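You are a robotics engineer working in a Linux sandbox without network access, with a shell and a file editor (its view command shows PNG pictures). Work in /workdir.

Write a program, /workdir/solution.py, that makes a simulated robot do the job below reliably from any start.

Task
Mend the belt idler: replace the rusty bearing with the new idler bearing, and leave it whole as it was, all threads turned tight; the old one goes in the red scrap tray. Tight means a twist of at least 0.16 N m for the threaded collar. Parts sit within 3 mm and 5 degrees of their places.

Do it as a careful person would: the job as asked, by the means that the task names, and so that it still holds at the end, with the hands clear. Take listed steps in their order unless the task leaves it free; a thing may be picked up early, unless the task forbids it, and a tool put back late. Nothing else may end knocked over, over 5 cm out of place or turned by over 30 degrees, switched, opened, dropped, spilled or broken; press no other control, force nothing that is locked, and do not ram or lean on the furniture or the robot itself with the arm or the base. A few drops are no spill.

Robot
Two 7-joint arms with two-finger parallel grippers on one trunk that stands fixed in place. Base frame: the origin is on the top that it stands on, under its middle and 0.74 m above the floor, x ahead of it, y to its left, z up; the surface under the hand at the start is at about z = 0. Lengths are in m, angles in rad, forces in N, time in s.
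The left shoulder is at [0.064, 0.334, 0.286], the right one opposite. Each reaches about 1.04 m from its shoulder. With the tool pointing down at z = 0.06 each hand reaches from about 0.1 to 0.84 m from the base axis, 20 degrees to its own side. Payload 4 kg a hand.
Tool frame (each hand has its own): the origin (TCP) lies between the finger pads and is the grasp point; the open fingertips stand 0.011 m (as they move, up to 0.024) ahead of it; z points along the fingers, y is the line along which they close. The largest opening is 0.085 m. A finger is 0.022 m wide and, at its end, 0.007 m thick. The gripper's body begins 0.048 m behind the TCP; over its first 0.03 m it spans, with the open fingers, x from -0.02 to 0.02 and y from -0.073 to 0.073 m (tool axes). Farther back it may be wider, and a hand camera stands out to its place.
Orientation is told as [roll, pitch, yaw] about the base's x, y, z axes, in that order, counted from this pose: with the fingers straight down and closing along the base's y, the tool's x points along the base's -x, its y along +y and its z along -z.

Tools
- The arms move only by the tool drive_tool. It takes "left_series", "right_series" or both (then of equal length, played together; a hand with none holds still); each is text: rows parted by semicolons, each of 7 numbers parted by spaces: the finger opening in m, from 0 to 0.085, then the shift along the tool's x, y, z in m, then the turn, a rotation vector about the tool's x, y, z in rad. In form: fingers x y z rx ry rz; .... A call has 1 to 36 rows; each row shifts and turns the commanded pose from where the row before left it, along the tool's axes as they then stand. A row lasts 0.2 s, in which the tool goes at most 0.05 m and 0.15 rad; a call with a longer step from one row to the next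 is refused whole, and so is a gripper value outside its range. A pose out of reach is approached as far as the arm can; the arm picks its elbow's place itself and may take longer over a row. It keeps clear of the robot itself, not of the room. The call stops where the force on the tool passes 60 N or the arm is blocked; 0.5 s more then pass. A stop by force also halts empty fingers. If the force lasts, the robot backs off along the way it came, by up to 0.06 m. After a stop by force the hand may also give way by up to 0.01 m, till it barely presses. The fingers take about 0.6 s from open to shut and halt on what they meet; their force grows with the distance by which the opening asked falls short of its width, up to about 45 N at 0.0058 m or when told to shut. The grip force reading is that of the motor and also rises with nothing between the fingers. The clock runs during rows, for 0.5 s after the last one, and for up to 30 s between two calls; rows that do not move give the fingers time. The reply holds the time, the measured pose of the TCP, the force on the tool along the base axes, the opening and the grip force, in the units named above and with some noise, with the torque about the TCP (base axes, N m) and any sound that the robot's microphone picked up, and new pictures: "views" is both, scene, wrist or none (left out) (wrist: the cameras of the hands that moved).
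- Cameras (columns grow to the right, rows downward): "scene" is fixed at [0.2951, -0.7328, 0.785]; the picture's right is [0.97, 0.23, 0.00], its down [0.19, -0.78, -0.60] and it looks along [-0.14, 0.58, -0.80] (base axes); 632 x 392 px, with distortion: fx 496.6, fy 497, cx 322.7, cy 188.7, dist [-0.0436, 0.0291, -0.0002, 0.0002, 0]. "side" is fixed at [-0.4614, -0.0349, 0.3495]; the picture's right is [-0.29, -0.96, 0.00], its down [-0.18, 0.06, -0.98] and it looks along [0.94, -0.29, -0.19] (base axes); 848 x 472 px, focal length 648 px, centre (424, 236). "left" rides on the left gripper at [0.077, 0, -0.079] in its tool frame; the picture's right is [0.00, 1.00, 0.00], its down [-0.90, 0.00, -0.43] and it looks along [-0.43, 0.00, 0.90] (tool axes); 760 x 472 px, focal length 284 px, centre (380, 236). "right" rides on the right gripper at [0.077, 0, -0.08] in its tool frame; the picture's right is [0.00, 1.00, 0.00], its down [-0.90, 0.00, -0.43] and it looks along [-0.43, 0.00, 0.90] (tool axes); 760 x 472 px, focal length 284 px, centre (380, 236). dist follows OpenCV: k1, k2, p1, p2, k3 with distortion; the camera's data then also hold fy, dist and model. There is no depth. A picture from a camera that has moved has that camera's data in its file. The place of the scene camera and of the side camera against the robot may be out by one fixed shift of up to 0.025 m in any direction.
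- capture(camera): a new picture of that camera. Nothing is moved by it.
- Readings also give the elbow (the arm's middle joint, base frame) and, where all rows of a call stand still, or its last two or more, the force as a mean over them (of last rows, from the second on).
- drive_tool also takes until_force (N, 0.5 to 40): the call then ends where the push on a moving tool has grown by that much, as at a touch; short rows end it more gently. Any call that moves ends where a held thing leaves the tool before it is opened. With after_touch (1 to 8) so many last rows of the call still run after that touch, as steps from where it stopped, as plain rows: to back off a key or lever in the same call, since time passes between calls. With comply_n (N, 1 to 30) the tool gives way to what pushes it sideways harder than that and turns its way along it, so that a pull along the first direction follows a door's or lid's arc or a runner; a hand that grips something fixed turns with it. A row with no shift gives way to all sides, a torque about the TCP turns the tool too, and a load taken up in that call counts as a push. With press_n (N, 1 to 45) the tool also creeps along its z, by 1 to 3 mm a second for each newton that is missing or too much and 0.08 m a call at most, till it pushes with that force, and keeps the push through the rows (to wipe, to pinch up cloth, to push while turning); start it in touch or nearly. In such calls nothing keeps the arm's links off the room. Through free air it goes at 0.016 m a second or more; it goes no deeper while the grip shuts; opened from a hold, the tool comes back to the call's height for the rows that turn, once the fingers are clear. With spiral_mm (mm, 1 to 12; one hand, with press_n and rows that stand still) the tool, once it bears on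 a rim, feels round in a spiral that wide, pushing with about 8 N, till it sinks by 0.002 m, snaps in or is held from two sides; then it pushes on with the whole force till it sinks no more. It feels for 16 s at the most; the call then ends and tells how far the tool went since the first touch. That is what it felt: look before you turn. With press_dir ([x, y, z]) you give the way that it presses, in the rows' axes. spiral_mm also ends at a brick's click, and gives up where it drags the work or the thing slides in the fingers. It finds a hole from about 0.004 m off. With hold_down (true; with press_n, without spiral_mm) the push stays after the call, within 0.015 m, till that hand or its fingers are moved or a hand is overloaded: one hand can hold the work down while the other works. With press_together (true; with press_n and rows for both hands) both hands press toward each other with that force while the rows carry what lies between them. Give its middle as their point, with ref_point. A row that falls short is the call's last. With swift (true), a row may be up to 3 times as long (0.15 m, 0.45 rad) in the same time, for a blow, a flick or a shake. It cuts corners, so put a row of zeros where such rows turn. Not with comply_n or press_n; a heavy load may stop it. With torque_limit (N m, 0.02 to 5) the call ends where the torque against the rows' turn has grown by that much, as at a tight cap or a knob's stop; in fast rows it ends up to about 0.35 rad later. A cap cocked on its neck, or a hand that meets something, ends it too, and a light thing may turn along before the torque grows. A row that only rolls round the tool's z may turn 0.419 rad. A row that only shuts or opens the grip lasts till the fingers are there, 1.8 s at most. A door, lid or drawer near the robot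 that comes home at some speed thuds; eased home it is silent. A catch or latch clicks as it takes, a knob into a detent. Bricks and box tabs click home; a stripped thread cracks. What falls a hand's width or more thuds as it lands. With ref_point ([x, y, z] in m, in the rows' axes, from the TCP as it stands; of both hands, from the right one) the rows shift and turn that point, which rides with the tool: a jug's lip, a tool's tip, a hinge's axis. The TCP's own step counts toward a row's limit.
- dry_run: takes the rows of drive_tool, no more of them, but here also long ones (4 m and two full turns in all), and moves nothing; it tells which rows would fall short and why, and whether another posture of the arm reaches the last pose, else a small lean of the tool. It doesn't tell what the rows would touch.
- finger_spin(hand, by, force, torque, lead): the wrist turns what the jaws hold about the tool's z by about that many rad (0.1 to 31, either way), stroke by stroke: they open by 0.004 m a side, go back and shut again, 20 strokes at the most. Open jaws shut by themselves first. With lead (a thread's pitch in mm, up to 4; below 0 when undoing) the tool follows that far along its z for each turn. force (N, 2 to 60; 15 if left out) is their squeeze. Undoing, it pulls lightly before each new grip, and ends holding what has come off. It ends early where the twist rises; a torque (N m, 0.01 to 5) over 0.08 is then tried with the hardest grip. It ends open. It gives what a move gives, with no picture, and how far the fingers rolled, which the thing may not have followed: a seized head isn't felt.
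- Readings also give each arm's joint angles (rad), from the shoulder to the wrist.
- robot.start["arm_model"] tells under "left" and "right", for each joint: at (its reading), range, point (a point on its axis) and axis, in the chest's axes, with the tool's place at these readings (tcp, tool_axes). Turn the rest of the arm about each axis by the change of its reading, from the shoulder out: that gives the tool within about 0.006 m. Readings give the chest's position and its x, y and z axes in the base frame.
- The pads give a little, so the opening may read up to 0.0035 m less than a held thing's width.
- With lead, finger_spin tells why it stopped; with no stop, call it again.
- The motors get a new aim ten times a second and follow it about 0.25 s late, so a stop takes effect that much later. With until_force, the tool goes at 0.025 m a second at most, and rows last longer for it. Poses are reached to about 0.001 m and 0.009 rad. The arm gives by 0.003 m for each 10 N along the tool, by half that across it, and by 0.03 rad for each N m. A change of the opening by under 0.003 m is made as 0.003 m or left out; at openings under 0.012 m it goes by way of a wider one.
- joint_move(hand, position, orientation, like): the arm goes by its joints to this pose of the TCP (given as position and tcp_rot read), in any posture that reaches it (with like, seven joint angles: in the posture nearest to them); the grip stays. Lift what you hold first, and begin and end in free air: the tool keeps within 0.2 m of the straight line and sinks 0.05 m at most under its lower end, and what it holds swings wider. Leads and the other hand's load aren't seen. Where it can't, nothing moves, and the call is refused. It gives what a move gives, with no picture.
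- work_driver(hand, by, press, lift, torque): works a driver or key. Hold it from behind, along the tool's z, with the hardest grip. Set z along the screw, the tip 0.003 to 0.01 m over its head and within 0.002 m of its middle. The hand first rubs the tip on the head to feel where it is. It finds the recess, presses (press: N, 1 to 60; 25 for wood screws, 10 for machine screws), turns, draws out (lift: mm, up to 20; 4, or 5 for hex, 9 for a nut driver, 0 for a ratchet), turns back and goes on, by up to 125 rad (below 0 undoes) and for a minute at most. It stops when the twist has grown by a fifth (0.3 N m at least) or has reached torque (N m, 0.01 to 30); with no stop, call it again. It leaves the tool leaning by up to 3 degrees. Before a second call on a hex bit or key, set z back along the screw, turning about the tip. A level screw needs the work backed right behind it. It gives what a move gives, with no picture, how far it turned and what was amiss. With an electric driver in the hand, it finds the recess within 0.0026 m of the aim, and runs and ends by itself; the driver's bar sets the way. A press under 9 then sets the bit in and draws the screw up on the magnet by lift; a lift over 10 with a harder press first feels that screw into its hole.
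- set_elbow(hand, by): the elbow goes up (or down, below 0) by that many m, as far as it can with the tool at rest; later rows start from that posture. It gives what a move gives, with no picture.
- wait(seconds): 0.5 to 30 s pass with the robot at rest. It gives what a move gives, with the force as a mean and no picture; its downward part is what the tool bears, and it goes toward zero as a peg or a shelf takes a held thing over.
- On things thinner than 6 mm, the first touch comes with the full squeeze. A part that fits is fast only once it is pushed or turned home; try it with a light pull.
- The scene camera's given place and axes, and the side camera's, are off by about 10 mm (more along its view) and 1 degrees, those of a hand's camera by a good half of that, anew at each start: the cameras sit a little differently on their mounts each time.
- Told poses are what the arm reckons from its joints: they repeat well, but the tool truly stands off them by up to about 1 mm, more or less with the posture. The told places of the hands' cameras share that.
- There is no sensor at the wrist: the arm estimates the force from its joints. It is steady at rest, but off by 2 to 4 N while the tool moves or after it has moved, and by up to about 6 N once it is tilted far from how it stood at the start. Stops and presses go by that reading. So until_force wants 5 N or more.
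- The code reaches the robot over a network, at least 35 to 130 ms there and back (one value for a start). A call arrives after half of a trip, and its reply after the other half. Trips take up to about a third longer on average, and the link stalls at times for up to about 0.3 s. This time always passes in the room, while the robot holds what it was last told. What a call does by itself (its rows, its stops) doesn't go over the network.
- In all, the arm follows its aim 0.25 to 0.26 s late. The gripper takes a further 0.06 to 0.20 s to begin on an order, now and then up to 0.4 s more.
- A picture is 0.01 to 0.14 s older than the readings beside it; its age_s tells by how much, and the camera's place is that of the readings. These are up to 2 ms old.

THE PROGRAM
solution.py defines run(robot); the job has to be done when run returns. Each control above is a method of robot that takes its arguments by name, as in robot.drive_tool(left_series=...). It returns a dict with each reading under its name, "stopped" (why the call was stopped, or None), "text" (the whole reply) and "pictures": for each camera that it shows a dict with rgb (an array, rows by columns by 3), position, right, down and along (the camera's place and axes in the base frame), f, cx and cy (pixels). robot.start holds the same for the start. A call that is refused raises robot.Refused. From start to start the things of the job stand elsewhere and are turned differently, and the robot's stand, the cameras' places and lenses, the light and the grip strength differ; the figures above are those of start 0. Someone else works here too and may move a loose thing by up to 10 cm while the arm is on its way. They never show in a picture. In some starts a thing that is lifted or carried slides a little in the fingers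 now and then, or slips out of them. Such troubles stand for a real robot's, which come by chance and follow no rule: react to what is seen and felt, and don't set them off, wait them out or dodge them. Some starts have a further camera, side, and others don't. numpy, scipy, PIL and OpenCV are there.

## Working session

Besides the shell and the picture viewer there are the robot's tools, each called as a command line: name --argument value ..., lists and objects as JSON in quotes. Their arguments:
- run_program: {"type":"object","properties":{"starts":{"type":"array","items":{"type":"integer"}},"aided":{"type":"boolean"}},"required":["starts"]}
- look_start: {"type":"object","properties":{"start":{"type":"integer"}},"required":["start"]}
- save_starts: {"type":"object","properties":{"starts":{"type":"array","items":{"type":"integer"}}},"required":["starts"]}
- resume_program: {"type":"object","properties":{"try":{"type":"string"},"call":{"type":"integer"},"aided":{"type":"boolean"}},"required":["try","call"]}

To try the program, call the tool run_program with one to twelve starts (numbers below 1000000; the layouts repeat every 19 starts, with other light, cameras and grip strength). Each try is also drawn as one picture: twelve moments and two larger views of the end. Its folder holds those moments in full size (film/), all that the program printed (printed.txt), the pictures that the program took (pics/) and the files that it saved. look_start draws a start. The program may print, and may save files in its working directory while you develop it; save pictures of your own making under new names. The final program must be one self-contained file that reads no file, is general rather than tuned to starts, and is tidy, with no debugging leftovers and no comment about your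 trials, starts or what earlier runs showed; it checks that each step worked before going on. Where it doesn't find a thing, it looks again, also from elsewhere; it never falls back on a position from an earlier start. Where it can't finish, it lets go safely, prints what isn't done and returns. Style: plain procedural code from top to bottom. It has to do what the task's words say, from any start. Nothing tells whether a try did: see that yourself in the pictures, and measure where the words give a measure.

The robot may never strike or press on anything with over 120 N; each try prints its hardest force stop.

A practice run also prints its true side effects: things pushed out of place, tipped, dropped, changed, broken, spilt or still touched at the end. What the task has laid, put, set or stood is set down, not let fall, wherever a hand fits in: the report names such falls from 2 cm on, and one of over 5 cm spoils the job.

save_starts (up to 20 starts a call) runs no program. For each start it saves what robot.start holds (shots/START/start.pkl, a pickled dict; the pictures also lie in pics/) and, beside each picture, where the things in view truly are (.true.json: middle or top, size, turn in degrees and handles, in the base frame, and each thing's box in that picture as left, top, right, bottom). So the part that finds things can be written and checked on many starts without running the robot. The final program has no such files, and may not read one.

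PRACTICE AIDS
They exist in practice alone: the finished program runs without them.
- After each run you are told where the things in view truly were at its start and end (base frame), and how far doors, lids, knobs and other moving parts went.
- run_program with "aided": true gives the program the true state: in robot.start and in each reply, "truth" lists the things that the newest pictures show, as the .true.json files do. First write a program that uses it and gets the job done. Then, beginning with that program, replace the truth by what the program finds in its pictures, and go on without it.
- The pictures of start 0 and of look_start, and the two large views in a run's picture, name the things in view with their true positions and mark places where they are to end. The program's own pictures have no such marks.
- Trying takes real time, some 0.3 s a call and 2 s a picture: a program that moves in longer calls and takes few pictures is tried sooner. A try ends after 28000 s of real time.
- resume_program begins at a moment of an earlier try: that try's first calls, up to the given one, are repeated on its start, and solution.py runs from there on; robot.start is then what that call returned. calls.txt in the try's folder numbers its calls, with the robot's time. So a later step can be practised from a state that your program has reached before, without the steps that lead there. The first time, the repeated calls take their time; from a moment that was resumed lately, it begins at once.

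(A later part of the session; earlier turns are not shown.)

View /workdir/view/m_scene_0.png

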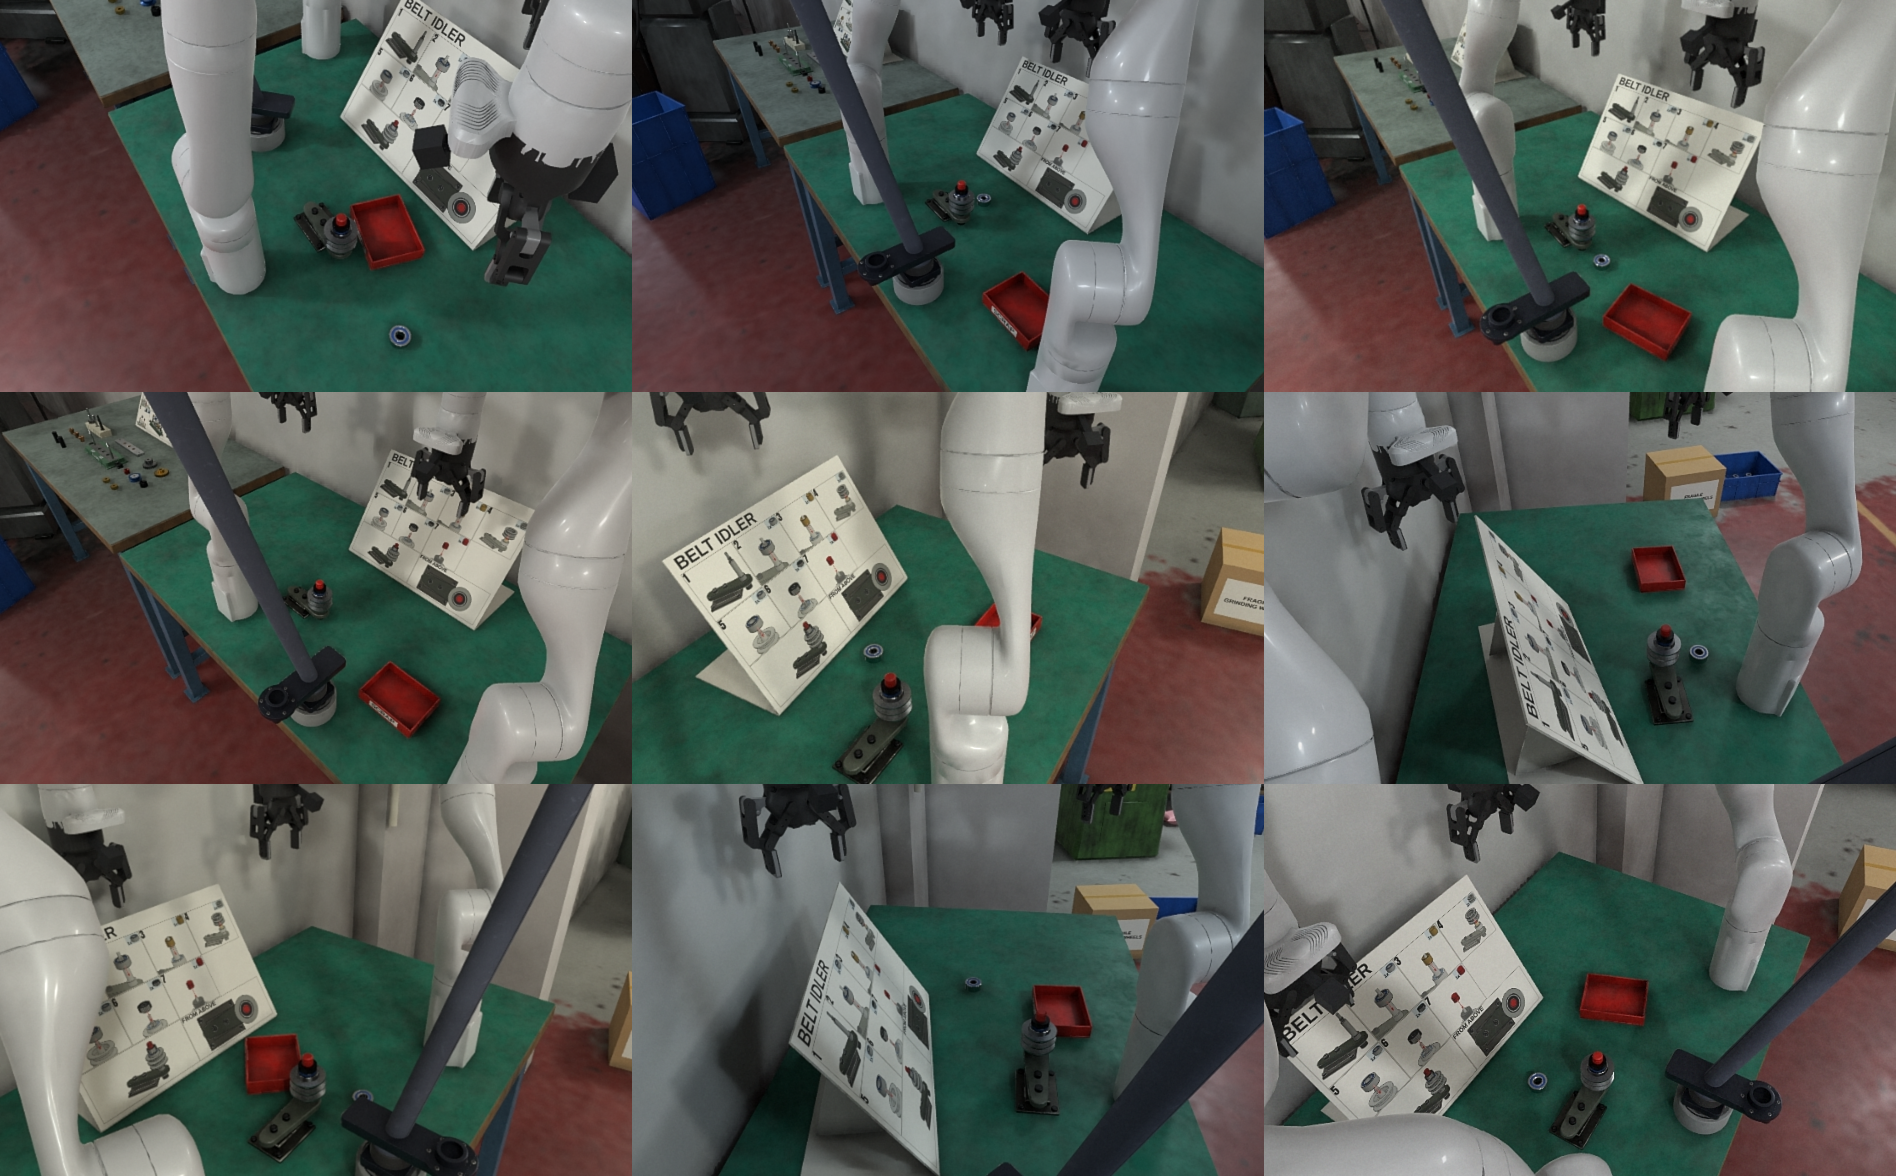

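View /workdir/view/m_scene_1.png

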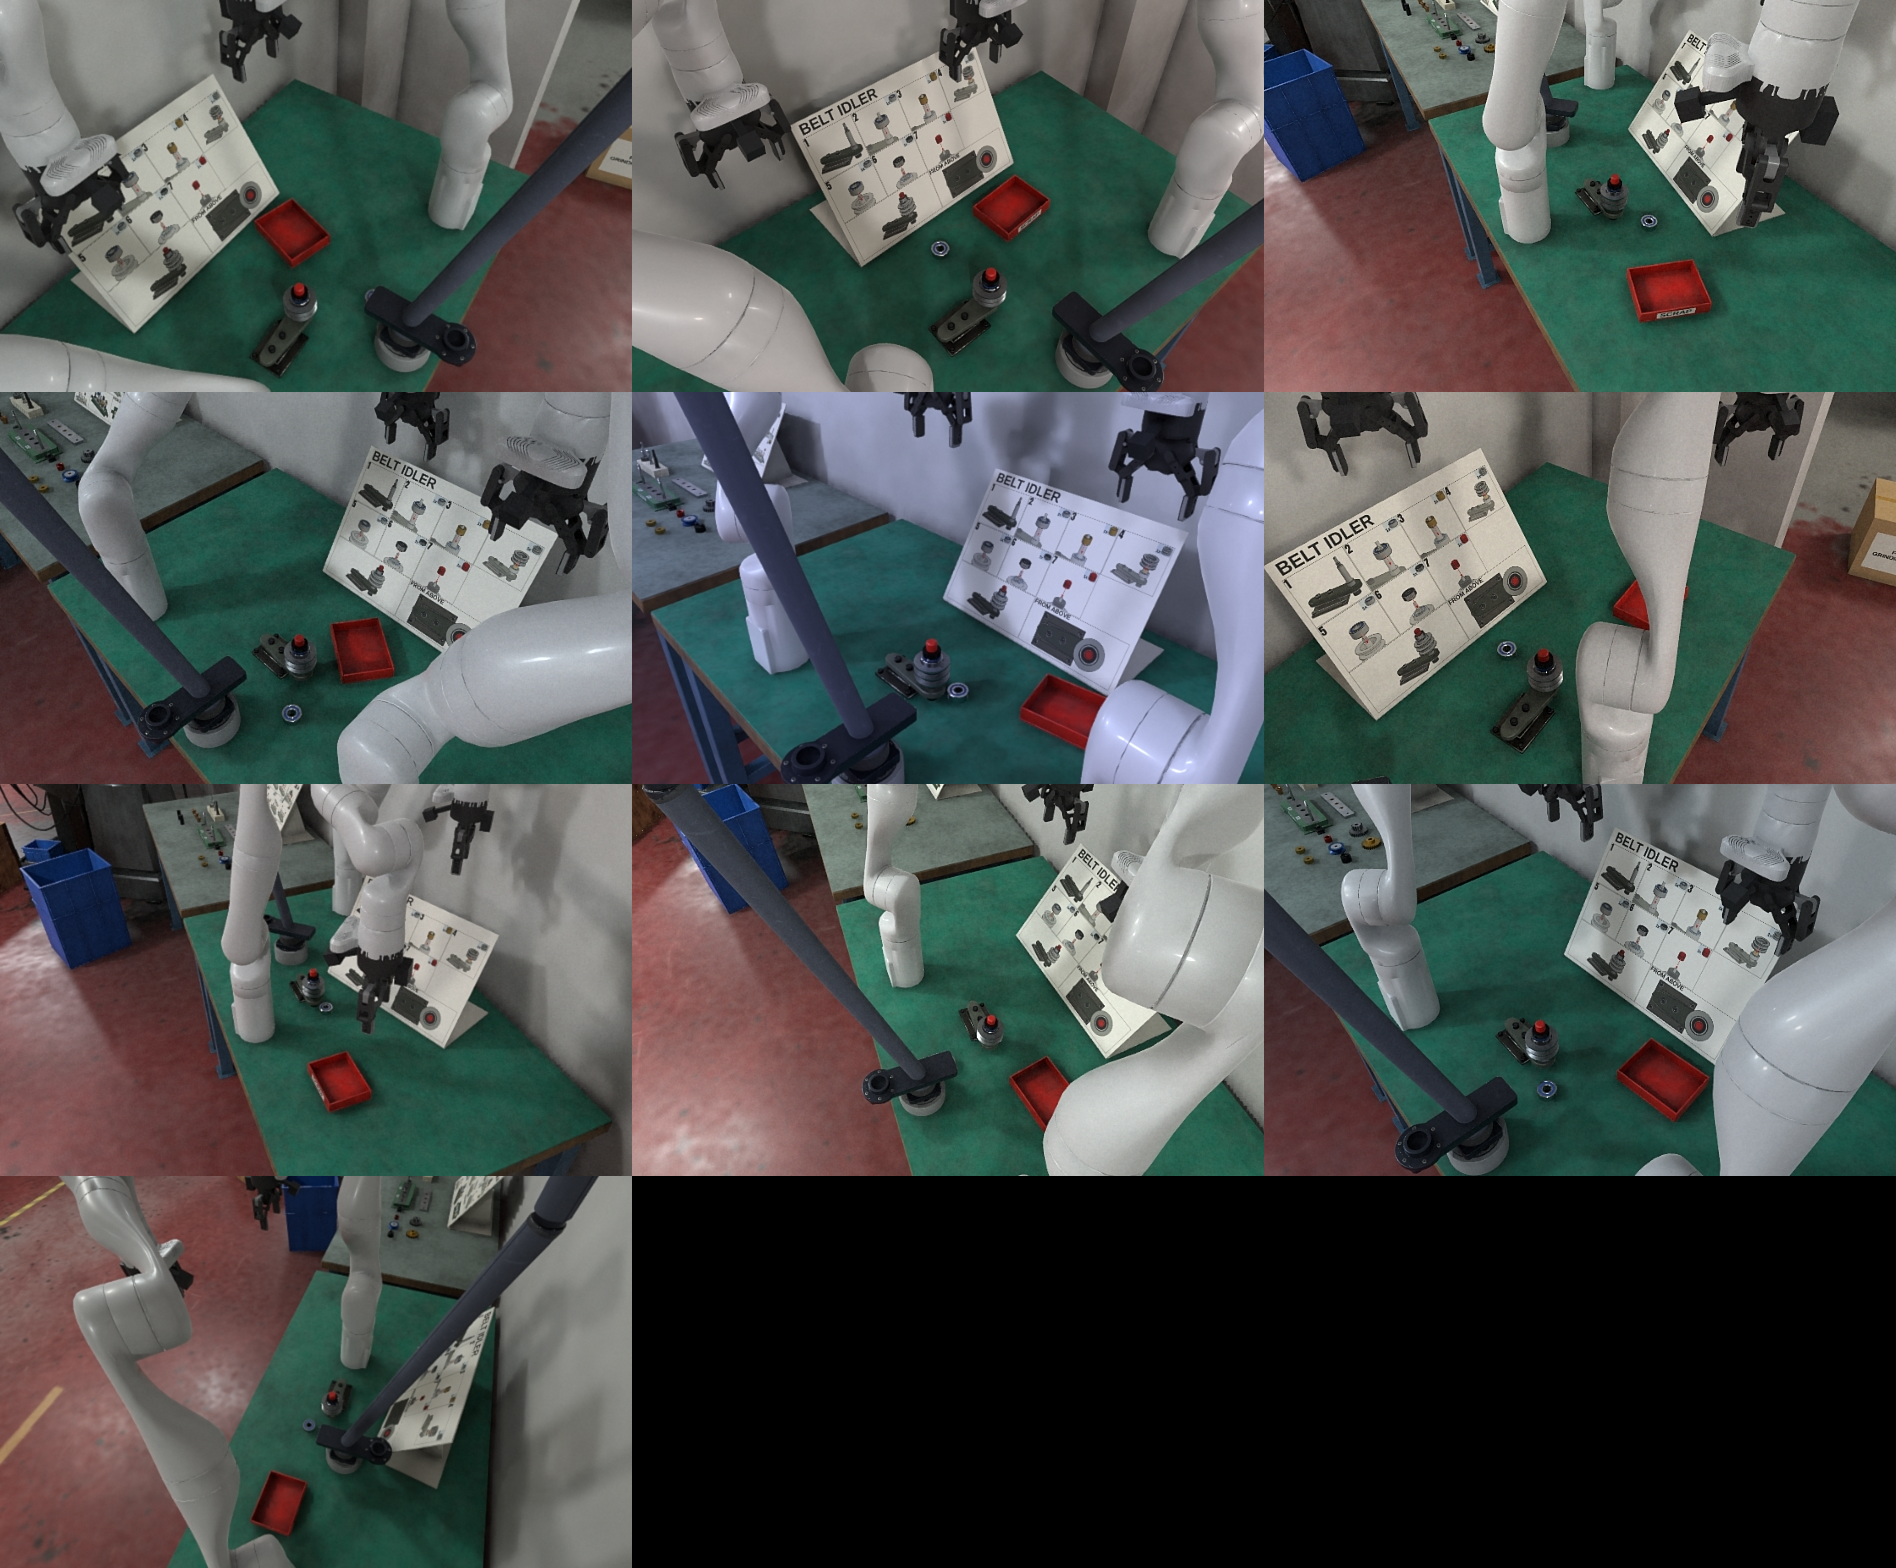

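View /workdir/view/m_side_0.png

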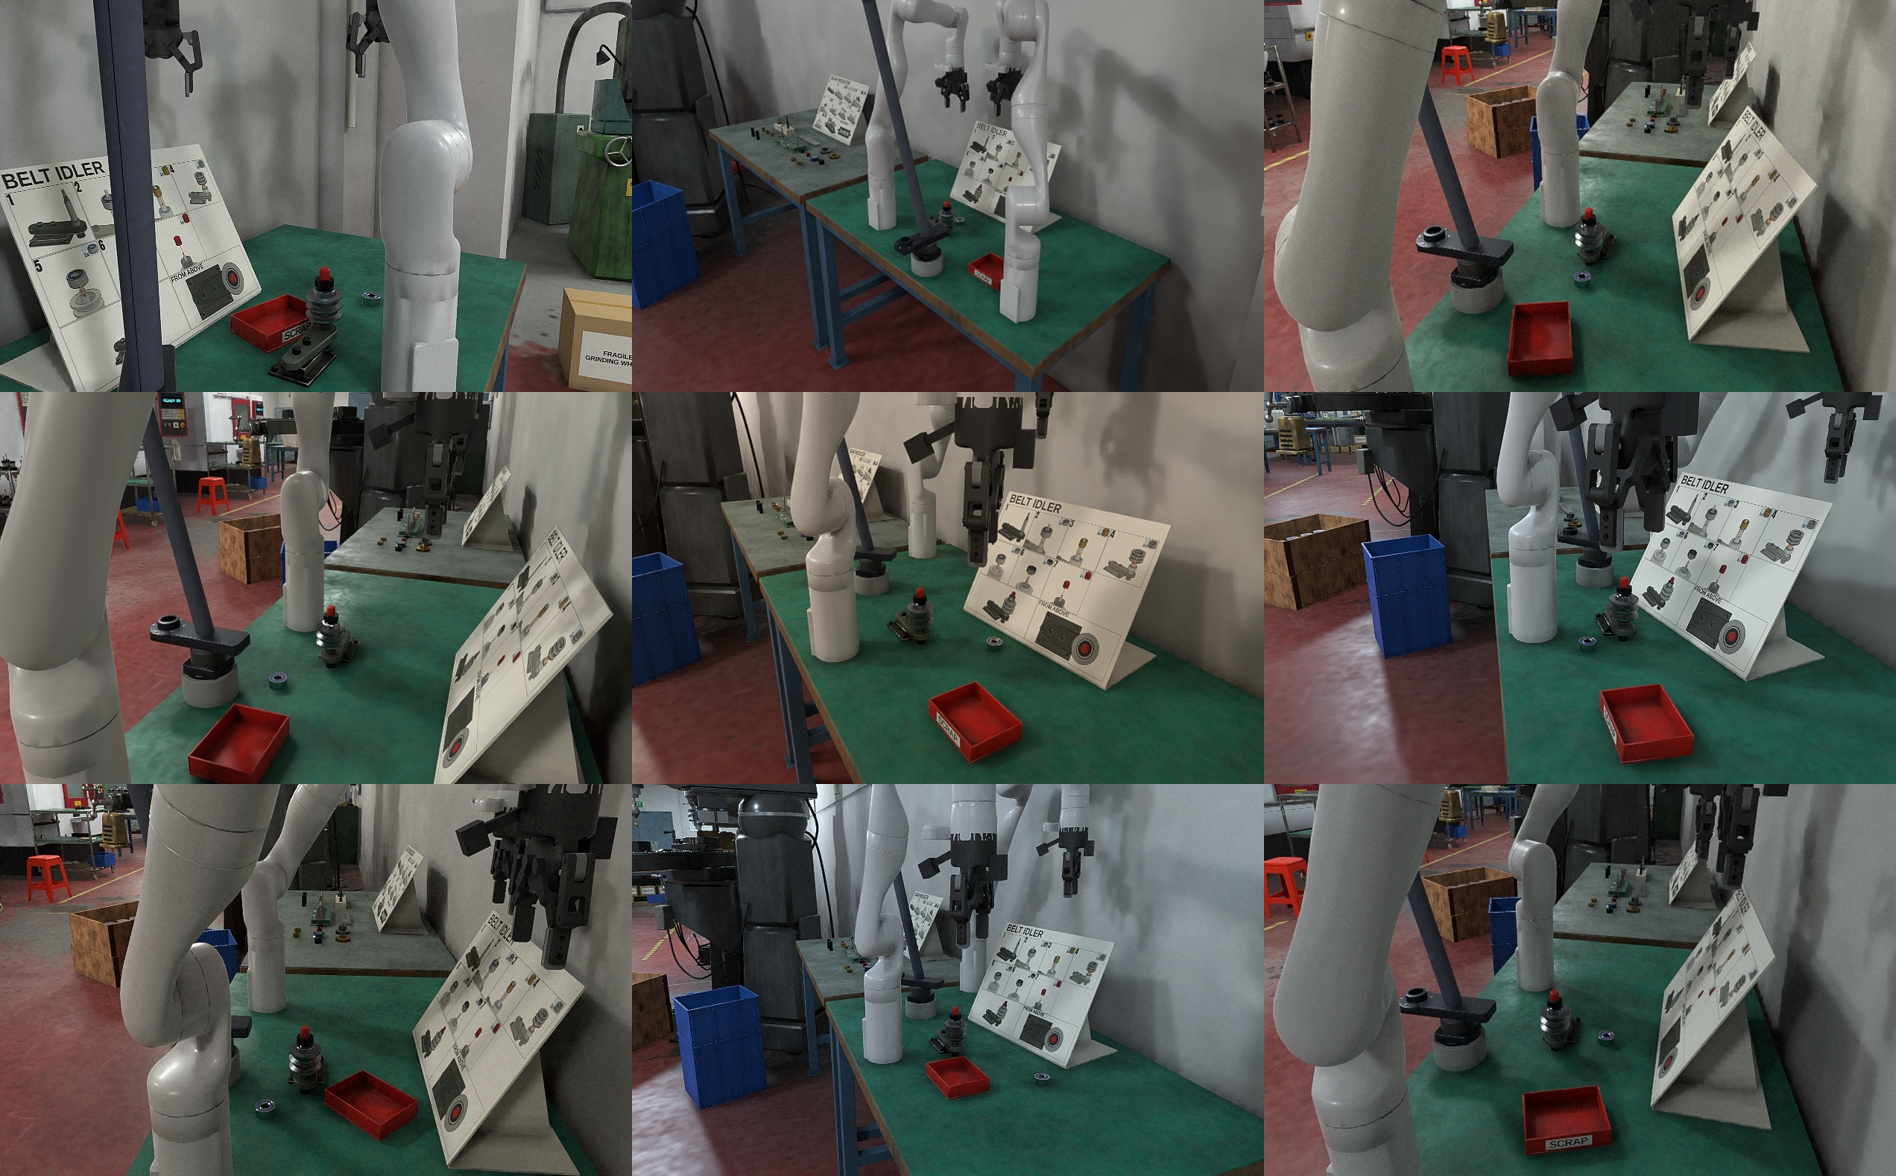

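View /workdir/view/m_side_1.png

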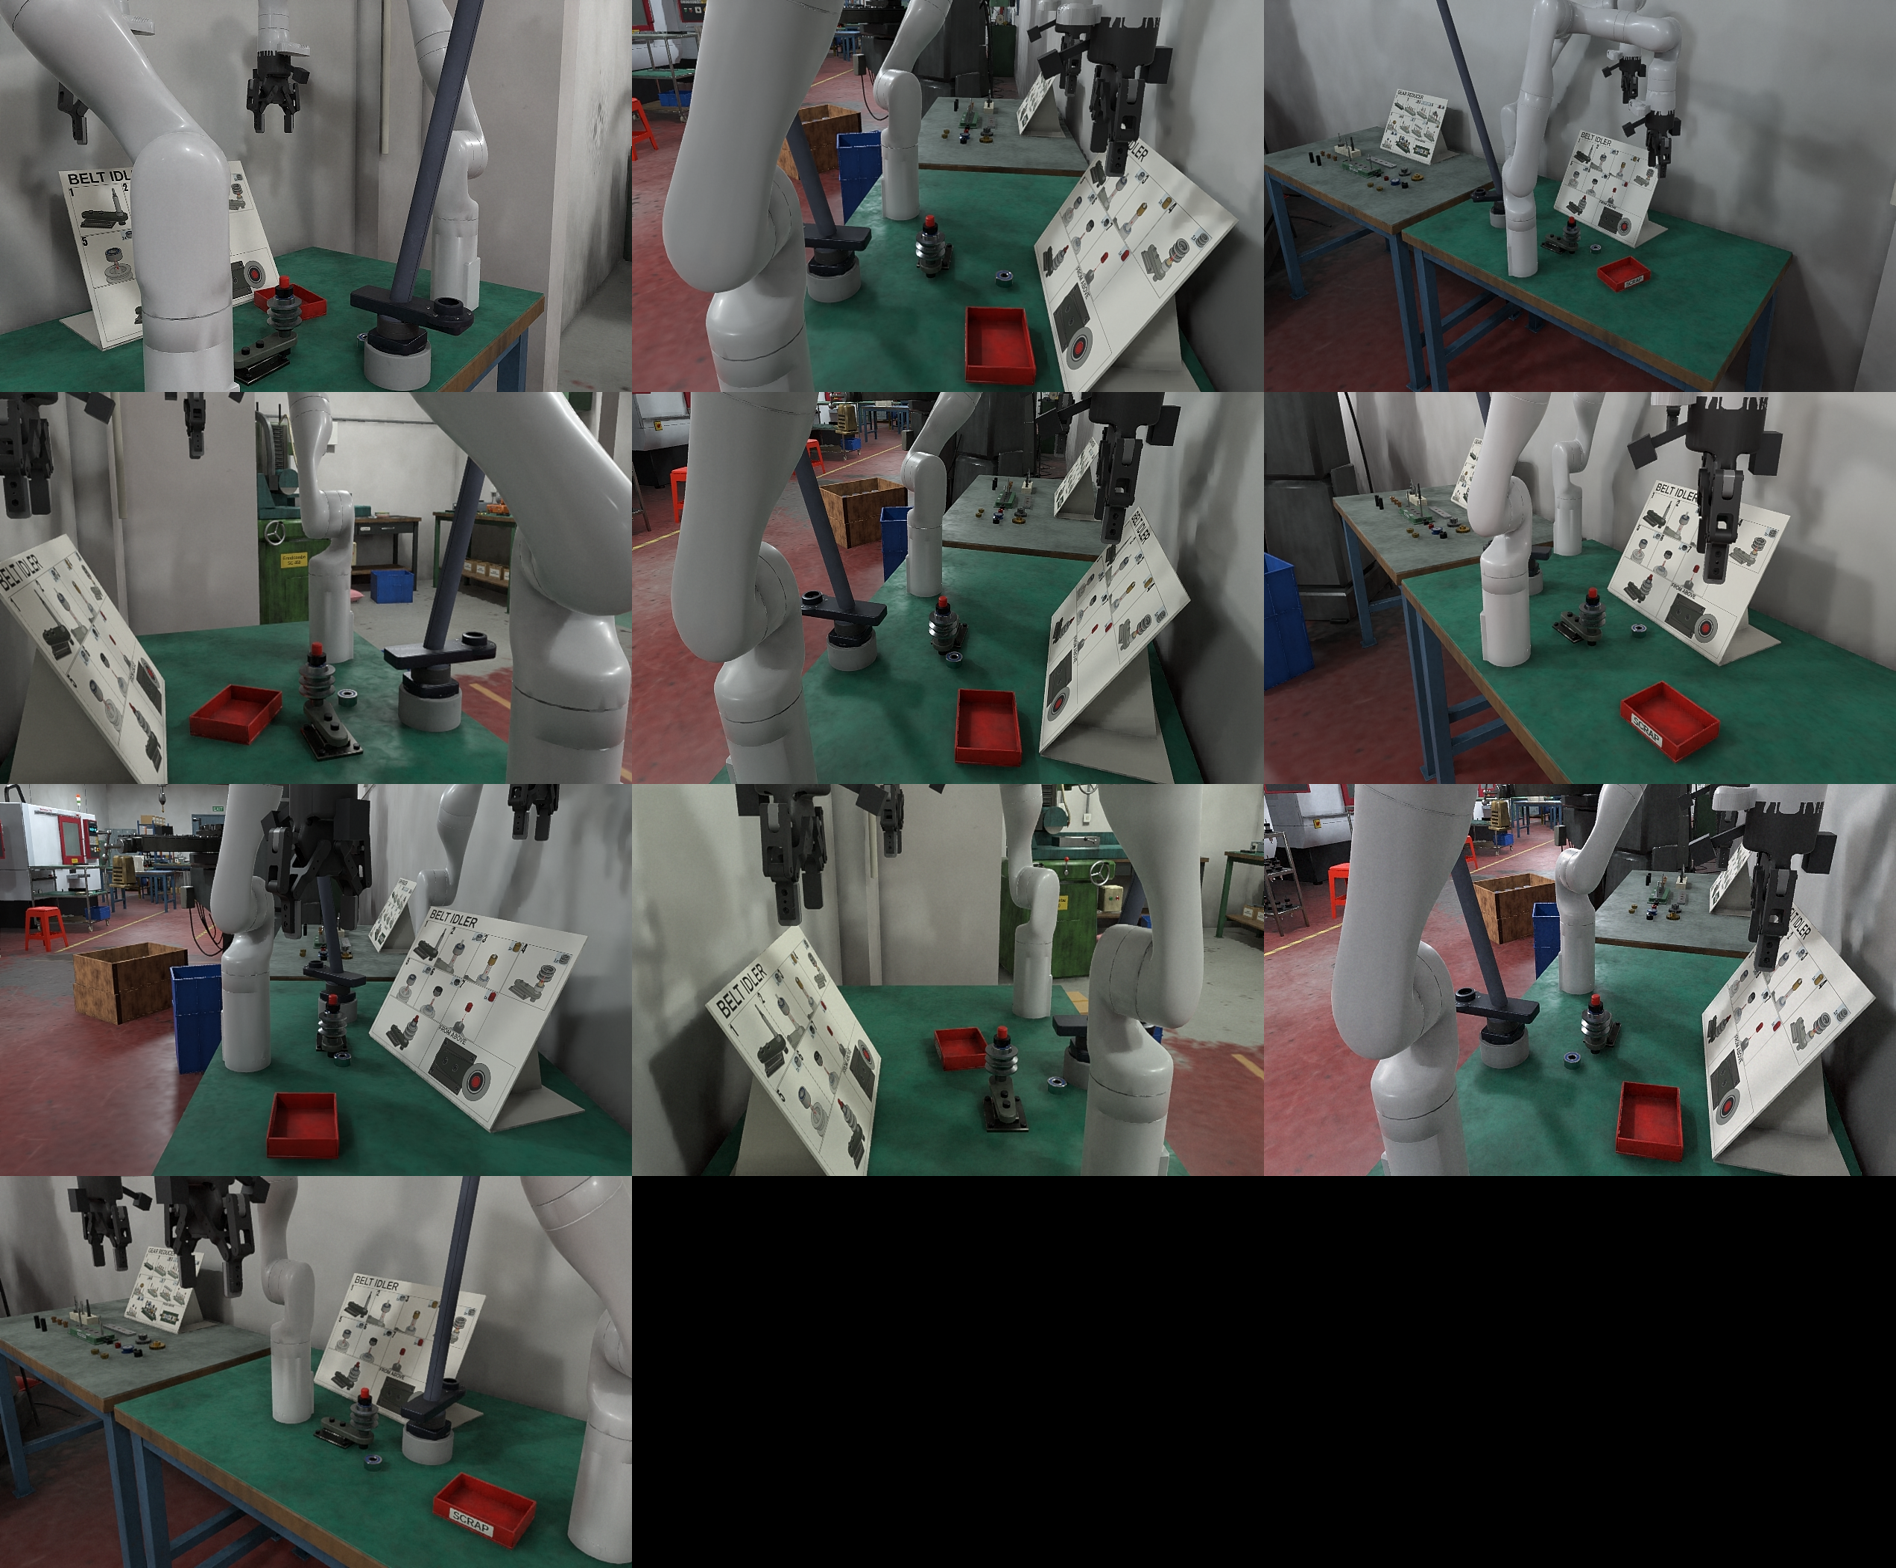

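```bash
cd /workdir; mkdir -p dev; cat > dev/base.py <<'EOF'
import numpy as np, cv2, json, pickle
from scipy.spatial.transform import Rotation as Rot
from PIL import Image
R0 = np.diag([-1., 1., -1.])
S = {}
def rot_of(rpy): return Rot.from_euler('xyz', rpy).as_matrix() @ R0
def rpy_of(R): return Rot.from_matrix(R @ R0.T).as_euler('xyz')
def pose(r, h): return np.array(r[h+'_position'], float), rot_of(r[h+'_tcp_rot'])
def init(robot):
    S['r'] = robot.start
    S['robot'] = robot
    S['cmd'] = {h: pose(robot.start, h) for h in ('left', 'right')}
    S['open'] = {h: robot.start[h+'_opening'] for h in ('left', 'right')}
def rows_to(p0, Ra, p1, Rb, op, step=0.04, astep=0.14):
    rv = Rot.from_matrix(Ra.T @ Rb).as_rotvec()
    n = max(1, int(np.ceil(max(np.linalg.norm(p1-p0)/step, np.linalg.norm(rv)/astep))))
    rows = []
    for i in range(n):
        Ri = Ra @ Rot.from_rotvec(rv*i/n).as_matrix()
        rows.append([op, *(Ri.T @ (p1-p0)/n), *(rv/n)])
    return rows
def txt(rows): return '; '.join(' '.join('%.6f' % v for v in r) for r in rows)
def go(h, p, R=None, op=None, step=0.04, astep=0.14, quiet=False, **kw):
    p0, Ra = pose(S['r'], h)
    if R is None: R = Ra
    if op is None: op = S['open'][h]
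    S['open'][h] = op
    rows = rows_to(p0, Ra, np.array(p, float), R, op, step, astep)
    while rows:
        r = S['robot'].drive_tool(**{h+'_series': txt(rows[:36])}, **kw)
        rows = rows[36:]
        S['r'] = r
        if r['stopped']: break
    if not quiet: show(r, h, 'go %s' % np.round(p, 4))
    return r
def show(r, h, tag=''):
    print(tag, 't', r['clock'], 'p', r[h+'_position'], 'rot', r[h+'_tcp_rot'], 'F', r[h+'_wrist_force'], 'T', r[h+'_wrist_torque'], 'op', r[h+'_opening'], r[h+'_gripper_force'], 'q', r[h+'_joint angles'], 'stop', r['stopped'])
def grip(h, op, n=1):
    S['open'][h] = op
    r = S['robot'].drive_tool(**{h+'_series': txt([[op,0,0,0,0,0,0]]*n)})
    S['r'] = r
    show(r, h, 'grip %.4f' % op)
    return r
def snap(cam, name):
    r = S['robot'].capture(camera=cam)
    pic = r['pictures'][cam]
    Image.fromarray(pic['rgb']).save(name + '.png')
    pickle.dump({k: v for k, v in r.items()}, open(name + '.pkl', 'wb'))
    return r
EOF
cat > dev/e1.py <<'EOF'
def run(robot):
    init(robot)
    print(robot.start.keys())
    print(robot.start.get('truth'))
    h='right'
    # start 10: idler 0.18,0.06 leaflet 0.501,-0.013
    r=go(h,[0.30,-0.10,0.30],rot_of([0,-0.3,0]))
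    print(r['text'])
    r=snap(h,'leaf0'); print(r.keys()); print(r['text'])
    go(h,[0.36,-0.11,0.22],rot_of([0,-0.5,0])); snap(h,'leaf1')
    go(h,[0.36,0.08,0.22],rot_of([0,-0.5,0])); snap(h,'leaf2')
    go(h,[0.36,0.08,0.15],rot_of([0,-0.5,0])); snap(h,'leaf3')
    go(h,[0.36,-0.08,0.15],rot_of([0,-0.5,0])); snap(h,'leaf4')
    go(h,[0.25,-0.08,0.22],rot_of([0,0,0]))
    go(h,[0.18,0.06,0.20],rot_of([0,0,1.57])); snap(h,'idl0')
    go(h,[0.18,0.06,0.14],rot_of([0,0,1.57])); snap(h,'idl1')
    go(h,[0.18,-0.03,0.14],rot_of([0,0,1.57]))
    go(h,[0.18,-0.01,0.07],rot_of([0.5,0,0])@R0.T@rot_of([0,0,1.57])); snap(h,'idl2')
    go(h,[0.18,-0.03,0.2],rot_of([0,0,1.57]))
EOF
cat dev/base.py dev/e1.py > solution.py
```

```text
(no output)
```

run_program --starts '[10]' --aided true

```text
start 10: the program crashed; ended at 0 s after 1 calls; force stops 0; side effects: none; picture: runs/002_start10/film.png
truly, at the start (base frame, m): idler bearing middle [0.328, 0.054, 0.008], turned 138.0 degrees; idler pulley middle [0.18, 0.06, 0.064], turned -90.0 degrees; idler bearing middle [0.18, 0.06, 0.08], turned -90.0 degrees; threaded collar middle [0.18, 0.06, 0.095], turned -90.0 degrees; grease cap middle [0.18, 0.06, 0.111], turned -90.0 degrees; red scrap tray top [0.316, -0.126, 0.004], turned -86.0 degrees; leaflet middle [0.501, -0.013, 0.133], turned -88.0 degrees; scrap tray middle [0.316, -0.126, 0.014], turned -86.0 degrees
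truly, at the end (base frame, m): idler bearing middle [0.328, 0.054, 0.008], turned 138.0 degrees; idler pulley middle [0.18, 0.06, 0.064], turned -90.0 degrees; idler bearing middle [0.18, 0.06, 0.08], turned -90.0 degrees; threaded collar middle [0.18, 0.06, 0.095], turned -90.0 degrees; grease cap middle [0.18, 0.06, 0.111], turned -90.0 degrees; red scrap tray top [0.316, -0.126, 0.004], turned -86.0 degrees; leaflet middle [0.501, -0.013, 0.133], turned -88.0 degrees; scrap tray middle [0.316, -0.126, 0.014], turned -86.0 degrees
dict_keys(['stopped', 'text', 'clock', 'left_position', 'left_tcp_rot', 'left_wrist_force', 'left_wrist_torque', 'left_opening', 'left_gripper_force', 'left_joint angles', 'left_elbow', 'right_position', 'right_tcp_rot', 'right_wrist_force', 'right_wrist_torque', 'right_opening', 'right_gripper_force', 'right_joint angles', 'right_elbow', 'chest position', 'chest axes', 'truth', 'pictures', 'arm_model'])
[{'name': 'idler bearing', 'centre': [0.328, 0.054, 0.008], 'size': [0.035, 0.035, 0.016], 'yaw': 138.0, 'tilt': 0, 'foot_top_z': [0.0, 0.016]}, {'name': 'idler pulley', 'centre': [0.18, 0.06, 0.064], 'size': [0.058, 0.058, 0.032], 'yaw': -90.0, 'tilt': 0, 'foot_top_z': [0.048, 0.08]}, {'name': 'idler bearing', 'centre': [0.18, 0.06, 0.08], 'size': [0.035, 0.035, 0.016], 'yaw': -90.0, 'tilt': 0, 'foot_top_z': [0.072, 0.088]}, {'name': 'threaded collar', 'centre': [0.18, 0.06, 0.095], 'size': [0.03, 0.03, 0.014], 'yaw': -90.0, 'tilt': 0, 'foot_top_z': [0.088, 0.102]}, {'name': 'grease cap', 'centre': [0.18, 0.06, 0.111], 'size': [0.017, 0.017, 0.015], 'yaw': -90.0, 'tilt': 0, 'foot_top_z': [0.103, 0.118]}, {'name': 'red scrap tray', 'top': [0.316, -0.126, 0.004], 'size': [0.12, 0.09], 'yaw': -86.0}, {'name': 'leaflet', 'centre': [0.501, -0.013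, 0.133], 'size': [0.42, 0.193, 0.265], 'yaw': -88.0, 'tilt': 0, 'foot_top_z': [0.0, 0.265]}, {'name': 'scrap tray', 'centre': [0.316, -0.126, 0.014], 'size': [0.13, 0.1, 0.028], 'yaw': -86.0, 'tilt': 0, 'foot_top_z': [0.0, 0.028]}]
Traceback (most recent call last):
  File "solution.py", line 56, in run
    r=go(h,[0.30,-0.10,0.30],rot_of([0,-0.3,0]))
  File "solution.py", line 30, in go
    r = S['robot'].drive_tool(**{h+'_series': txt(rows[:36])}, **kw)
Refused: 0.0853 is not a number from 0 to 0.085
```

```bash
cd /workdir; sed -i "s/S\['open'\] = {h: robot.start\[h+'_opening'\] for/S['open'] = {h: min(0.085, robot.start[h+'_opening']) for/" dev/base.py; sed -i "/print(robot.start/d" dev/e1.py; cat dev/base.py dev/e1.py > solution.py
```

```text
(no output)
```

run_program --starts '[10]' --aided true

```text
start 10: the program ran to its end; ended at 22 s after 19 calls; force stops 0; side effects: none; picture: runs/003_start10/film.png
truly, at the start (base frame, m): idler bearing middle [0.328, 0.054, 0.008], turned 138.0 degrees; idler pulley middle [0.18, 0.06, 0.064], turned -90.0 degrees; idler bearing middle [0.18, 0.06, 0.08], turned -90.0 degrees; threaded collar middle [0.18, 0.06, 0.095], turned -90.0 degrees; grease cap middle [0.18, 0.06, 0.111], turned -90.0 degrees; red scrap tray top [0.316, -0.126, 0.004], turned -86.0 degrees; leaflet middle [0.501, -0.013, 0.133], turned -88.0 degrees; scrap tray middle [0.316, -0.126, 0.014], turned -86.0 degrees
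truly, at the end (base frame, m): idler bearing middle [0.328, 0.054, 0.008], turned 138.0 degrees; idler pulley middle [0.18, 0.06, 0.064], turned -90.0 degrees; idler bearing middle [0.18, 0.06, 0.08], turned -90.0 degrees; threaded collar middle [0.18, 0.06, 0.095], turned -90.0 degrees; grease cap middle [0.18, 0.06, 0.111], turned -90.0 degrees; red scrap tray top [0.316, -0.126, 0.004], turned -86.0 degrees; scrap tray middle [0.316, -0.126, 0.014], turned -86.0 degrees; leaflet middle [0.501, -0.013, 0.133], turned -88.0 degrees
002, -0.304, -0.003]
right_wrist_force: [-0.5, 1.2, 1.2]
right_wrist_torque: [-0.33, -0.15, -0.1]
right_opening: 0.0853
right_gripper_force: 0.0
right_joint angles: [0.155, -0.044, -0.796, 1.96, 0.251, 1.051, 2.077]
right_elbow: [0.0391, -0.341, 0.7059]
right joints allow a turn about the tool's z of: [6.109, -0.873]
chest position: [0.0, -0.0, 0.2858]
chest axes: [[1.0, 0.0, 0.0], [0.0, 1.0, 0.0], [0.0, 0.0, 1.0]]
dict_keys(['stopped', 'text', 'taken', 'truth', 'pictures'])
taken
go [ 0.36 -0.11  0.22] t 2.9 p [0.3599, -0.1088, 0.2201] rot [0.0, -0.494, 0.005] F [-0.9, 1.3, 0.0] T [-0.44, -0.38, -0.15] op 0.0853 0.0 q [0.374, 0.129, -0.641, 2.208, 0.801, 0.709, 1.555] stop None
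go [0.36 0.08 0.22] t 4.9 p [0.3603, 0.0804, 0.2199] rot [-0.002, -0.504, -0.005] F [-0.6, 1.5, 1.5] T [-0.27, -0.23, -0.21] op 0.0853 0.1 q [0.787, 0.522, -0.635, 1.712, 0.93, 1.091, 1.3] stop None
go [0.36 0.08 0.15] t 6.2 p [0.3607, 0.0798, 0.1507] rot [0.005, -0.499, 0.0] F [-0.5, -1.0, 2.0] T [-0.07, -0.27, -0.07] op 0.0853 0.2 q [0.829, 0.618, -0.569, 1.813, 1.061, 0.955, 1.134] stop None
go [ 0.36 -0.08  0.15] t 8.6 p [0.3595, -0.079, 0.1497] rot [0.0, -0.496, 0.005] F [-1.1, 0.4, -0.2] T [-0.22, -0.46, -0.35] op 0.0853 0.0 q [0.588, 0.358, -0.539, 2.26, 1.169, 0.674, 1.08] stop None
go [ 0.25 -0.08  0.22] t 10.4 p [0.2503, -0.0791, 0.2201] rot [0.002, -0.011, -0.004] F [-0.2, 0.4, -0.3] T [-0.25, -0.13, -0.13] op 0.0853 0.1 q [-0.052, 0.328, -1.216, 2.011, 0.368, 1.038, 1.799] stop None
go [0.18 0.06 0.2 ] t 14.2 p [0.1799, 0.0576, 0.1997] rot [0.007, 0.005, 1.575] F [-0.2, 1.5, -0.8] T [-0.33, -0.32, -0.24] op 0.0853 0.2 q [0.464, 0.773, -1.377, 1.772, 0.785, 1.293, 2.679] stop None
go [0.18 0.06 0.14] t 15.4 p [0.1797, 0.0603, 0.1396] rot [0.002, 0.0, 1.567] F [-0.2, 0.4, -0.2] T [-0.23, -0.12, -0.08] op 0.0853 0.1 q [0.515, 0.845, -1.276, 1.861, 0.894, 1.159, 2.59] stop None
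go [ 0.18 -0.03  0.14] t 17.7 p [0.18, -0.0291, 0.1403] rot [0.002, -0.002, 1.566] F [-0.6, 1.9, -0.4] T [-0.62, -0.33, -0.24] op 0.0853 0.1 q [0.286, 0.745, -1.388, 2.121, 0.869, 1.058, 2.573] stop None
go [ 0.18 -0.01  0.07] t 19.7 p [0.18, -0.0123, 0.0793] rot [0.0, -0.431, 1.578] F [1.1, -1.7, -0.8] T [0.06, -0.15, -0.12] op 0.0853 0.1 q [0.18, 0.843, -1.246, 2.527, 1.899, 0.628, 1.792] stop None
go [ 0.18 -0.03  0.2 ] t 22.2 p [0.1799, -0.0309, 0.1998] rot [0.002, -0.005, 1.567] F [0.9, 0.1, 0.7] T [-0.15, 0.07, -0.08] op 0.0853 0.2 q [0.185, 0.707, -1.574, 2.026, 0.761, 1.225, 2.642] stop None
```

```bash
cd /workdir; ls -R runs/003_start10 | head -80; cat runs/003_start10/calls.txt | cut -c1-200 | head -5; cd runs/003_start10; python3 -c "
from PIL import Image
import glob
ims=[Image.open(f) for f in ['leaf1.png','leaf2.png','leaf3.png','leaf4.png']]
M=Image.new('RGB',(1520,944))
for i,im in enumerate(ims): M.paste(im,((i%2)*760,(i//2)*472))
M.save('/workdir/view/a.png')
ims=[Image.open(f) for f in ['idl0.png','idl1.png','idl2.png','leaf0.png']]
M=Image.new('RGB',(1520,944))
for i,im in enumerate(ims): M.paste(im,((i%2)*760,(i//2)*472))
M.save('/workdir/view/b.png')
"
```

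```text
runs/003_start10:
calls.txt
film
film.png
idl0.pkl
idl0.png
idl1.pkl
idl1.png
idl2.pkl
idl2.png
leaf0.pkl
leaf0.png
leaf1.pkl
leaf1.png
leaf2.pkl
leaf2.png
leaf3.pkl
leaf3.png
leaf4.pkl
leaf4.png
pics
printed.txt
solution.py

runs/003_start10/film:
00_0s.png
01_0s.png
02_6s.png
03_6s.png
04_6s.png
05_14s.png
06_14s.png
07_20s.png
08_20s.png
09_20s.png
10_22s.png
11_22s.png

runs/003_start10/pics:
000_left.json
000_left.png
000_right.json
000_right.png
000_scene.json
000_scene.png
000_side.json
000_side.png
002_right.json
002_right.png
004_right.json
004_right.png
006_right.json
006_right.png
009_right.json
009_right.png
011_right.json
011_right.png
015_right.json
015_right.png
017_right.json
017_right.png
021_right.json
021_right.png
1 1.4 s drive_tool
2 1.5 s capture
3 2.9 s drive_tool
4 3.0 s capture
5 4.9 s drive_tool
```

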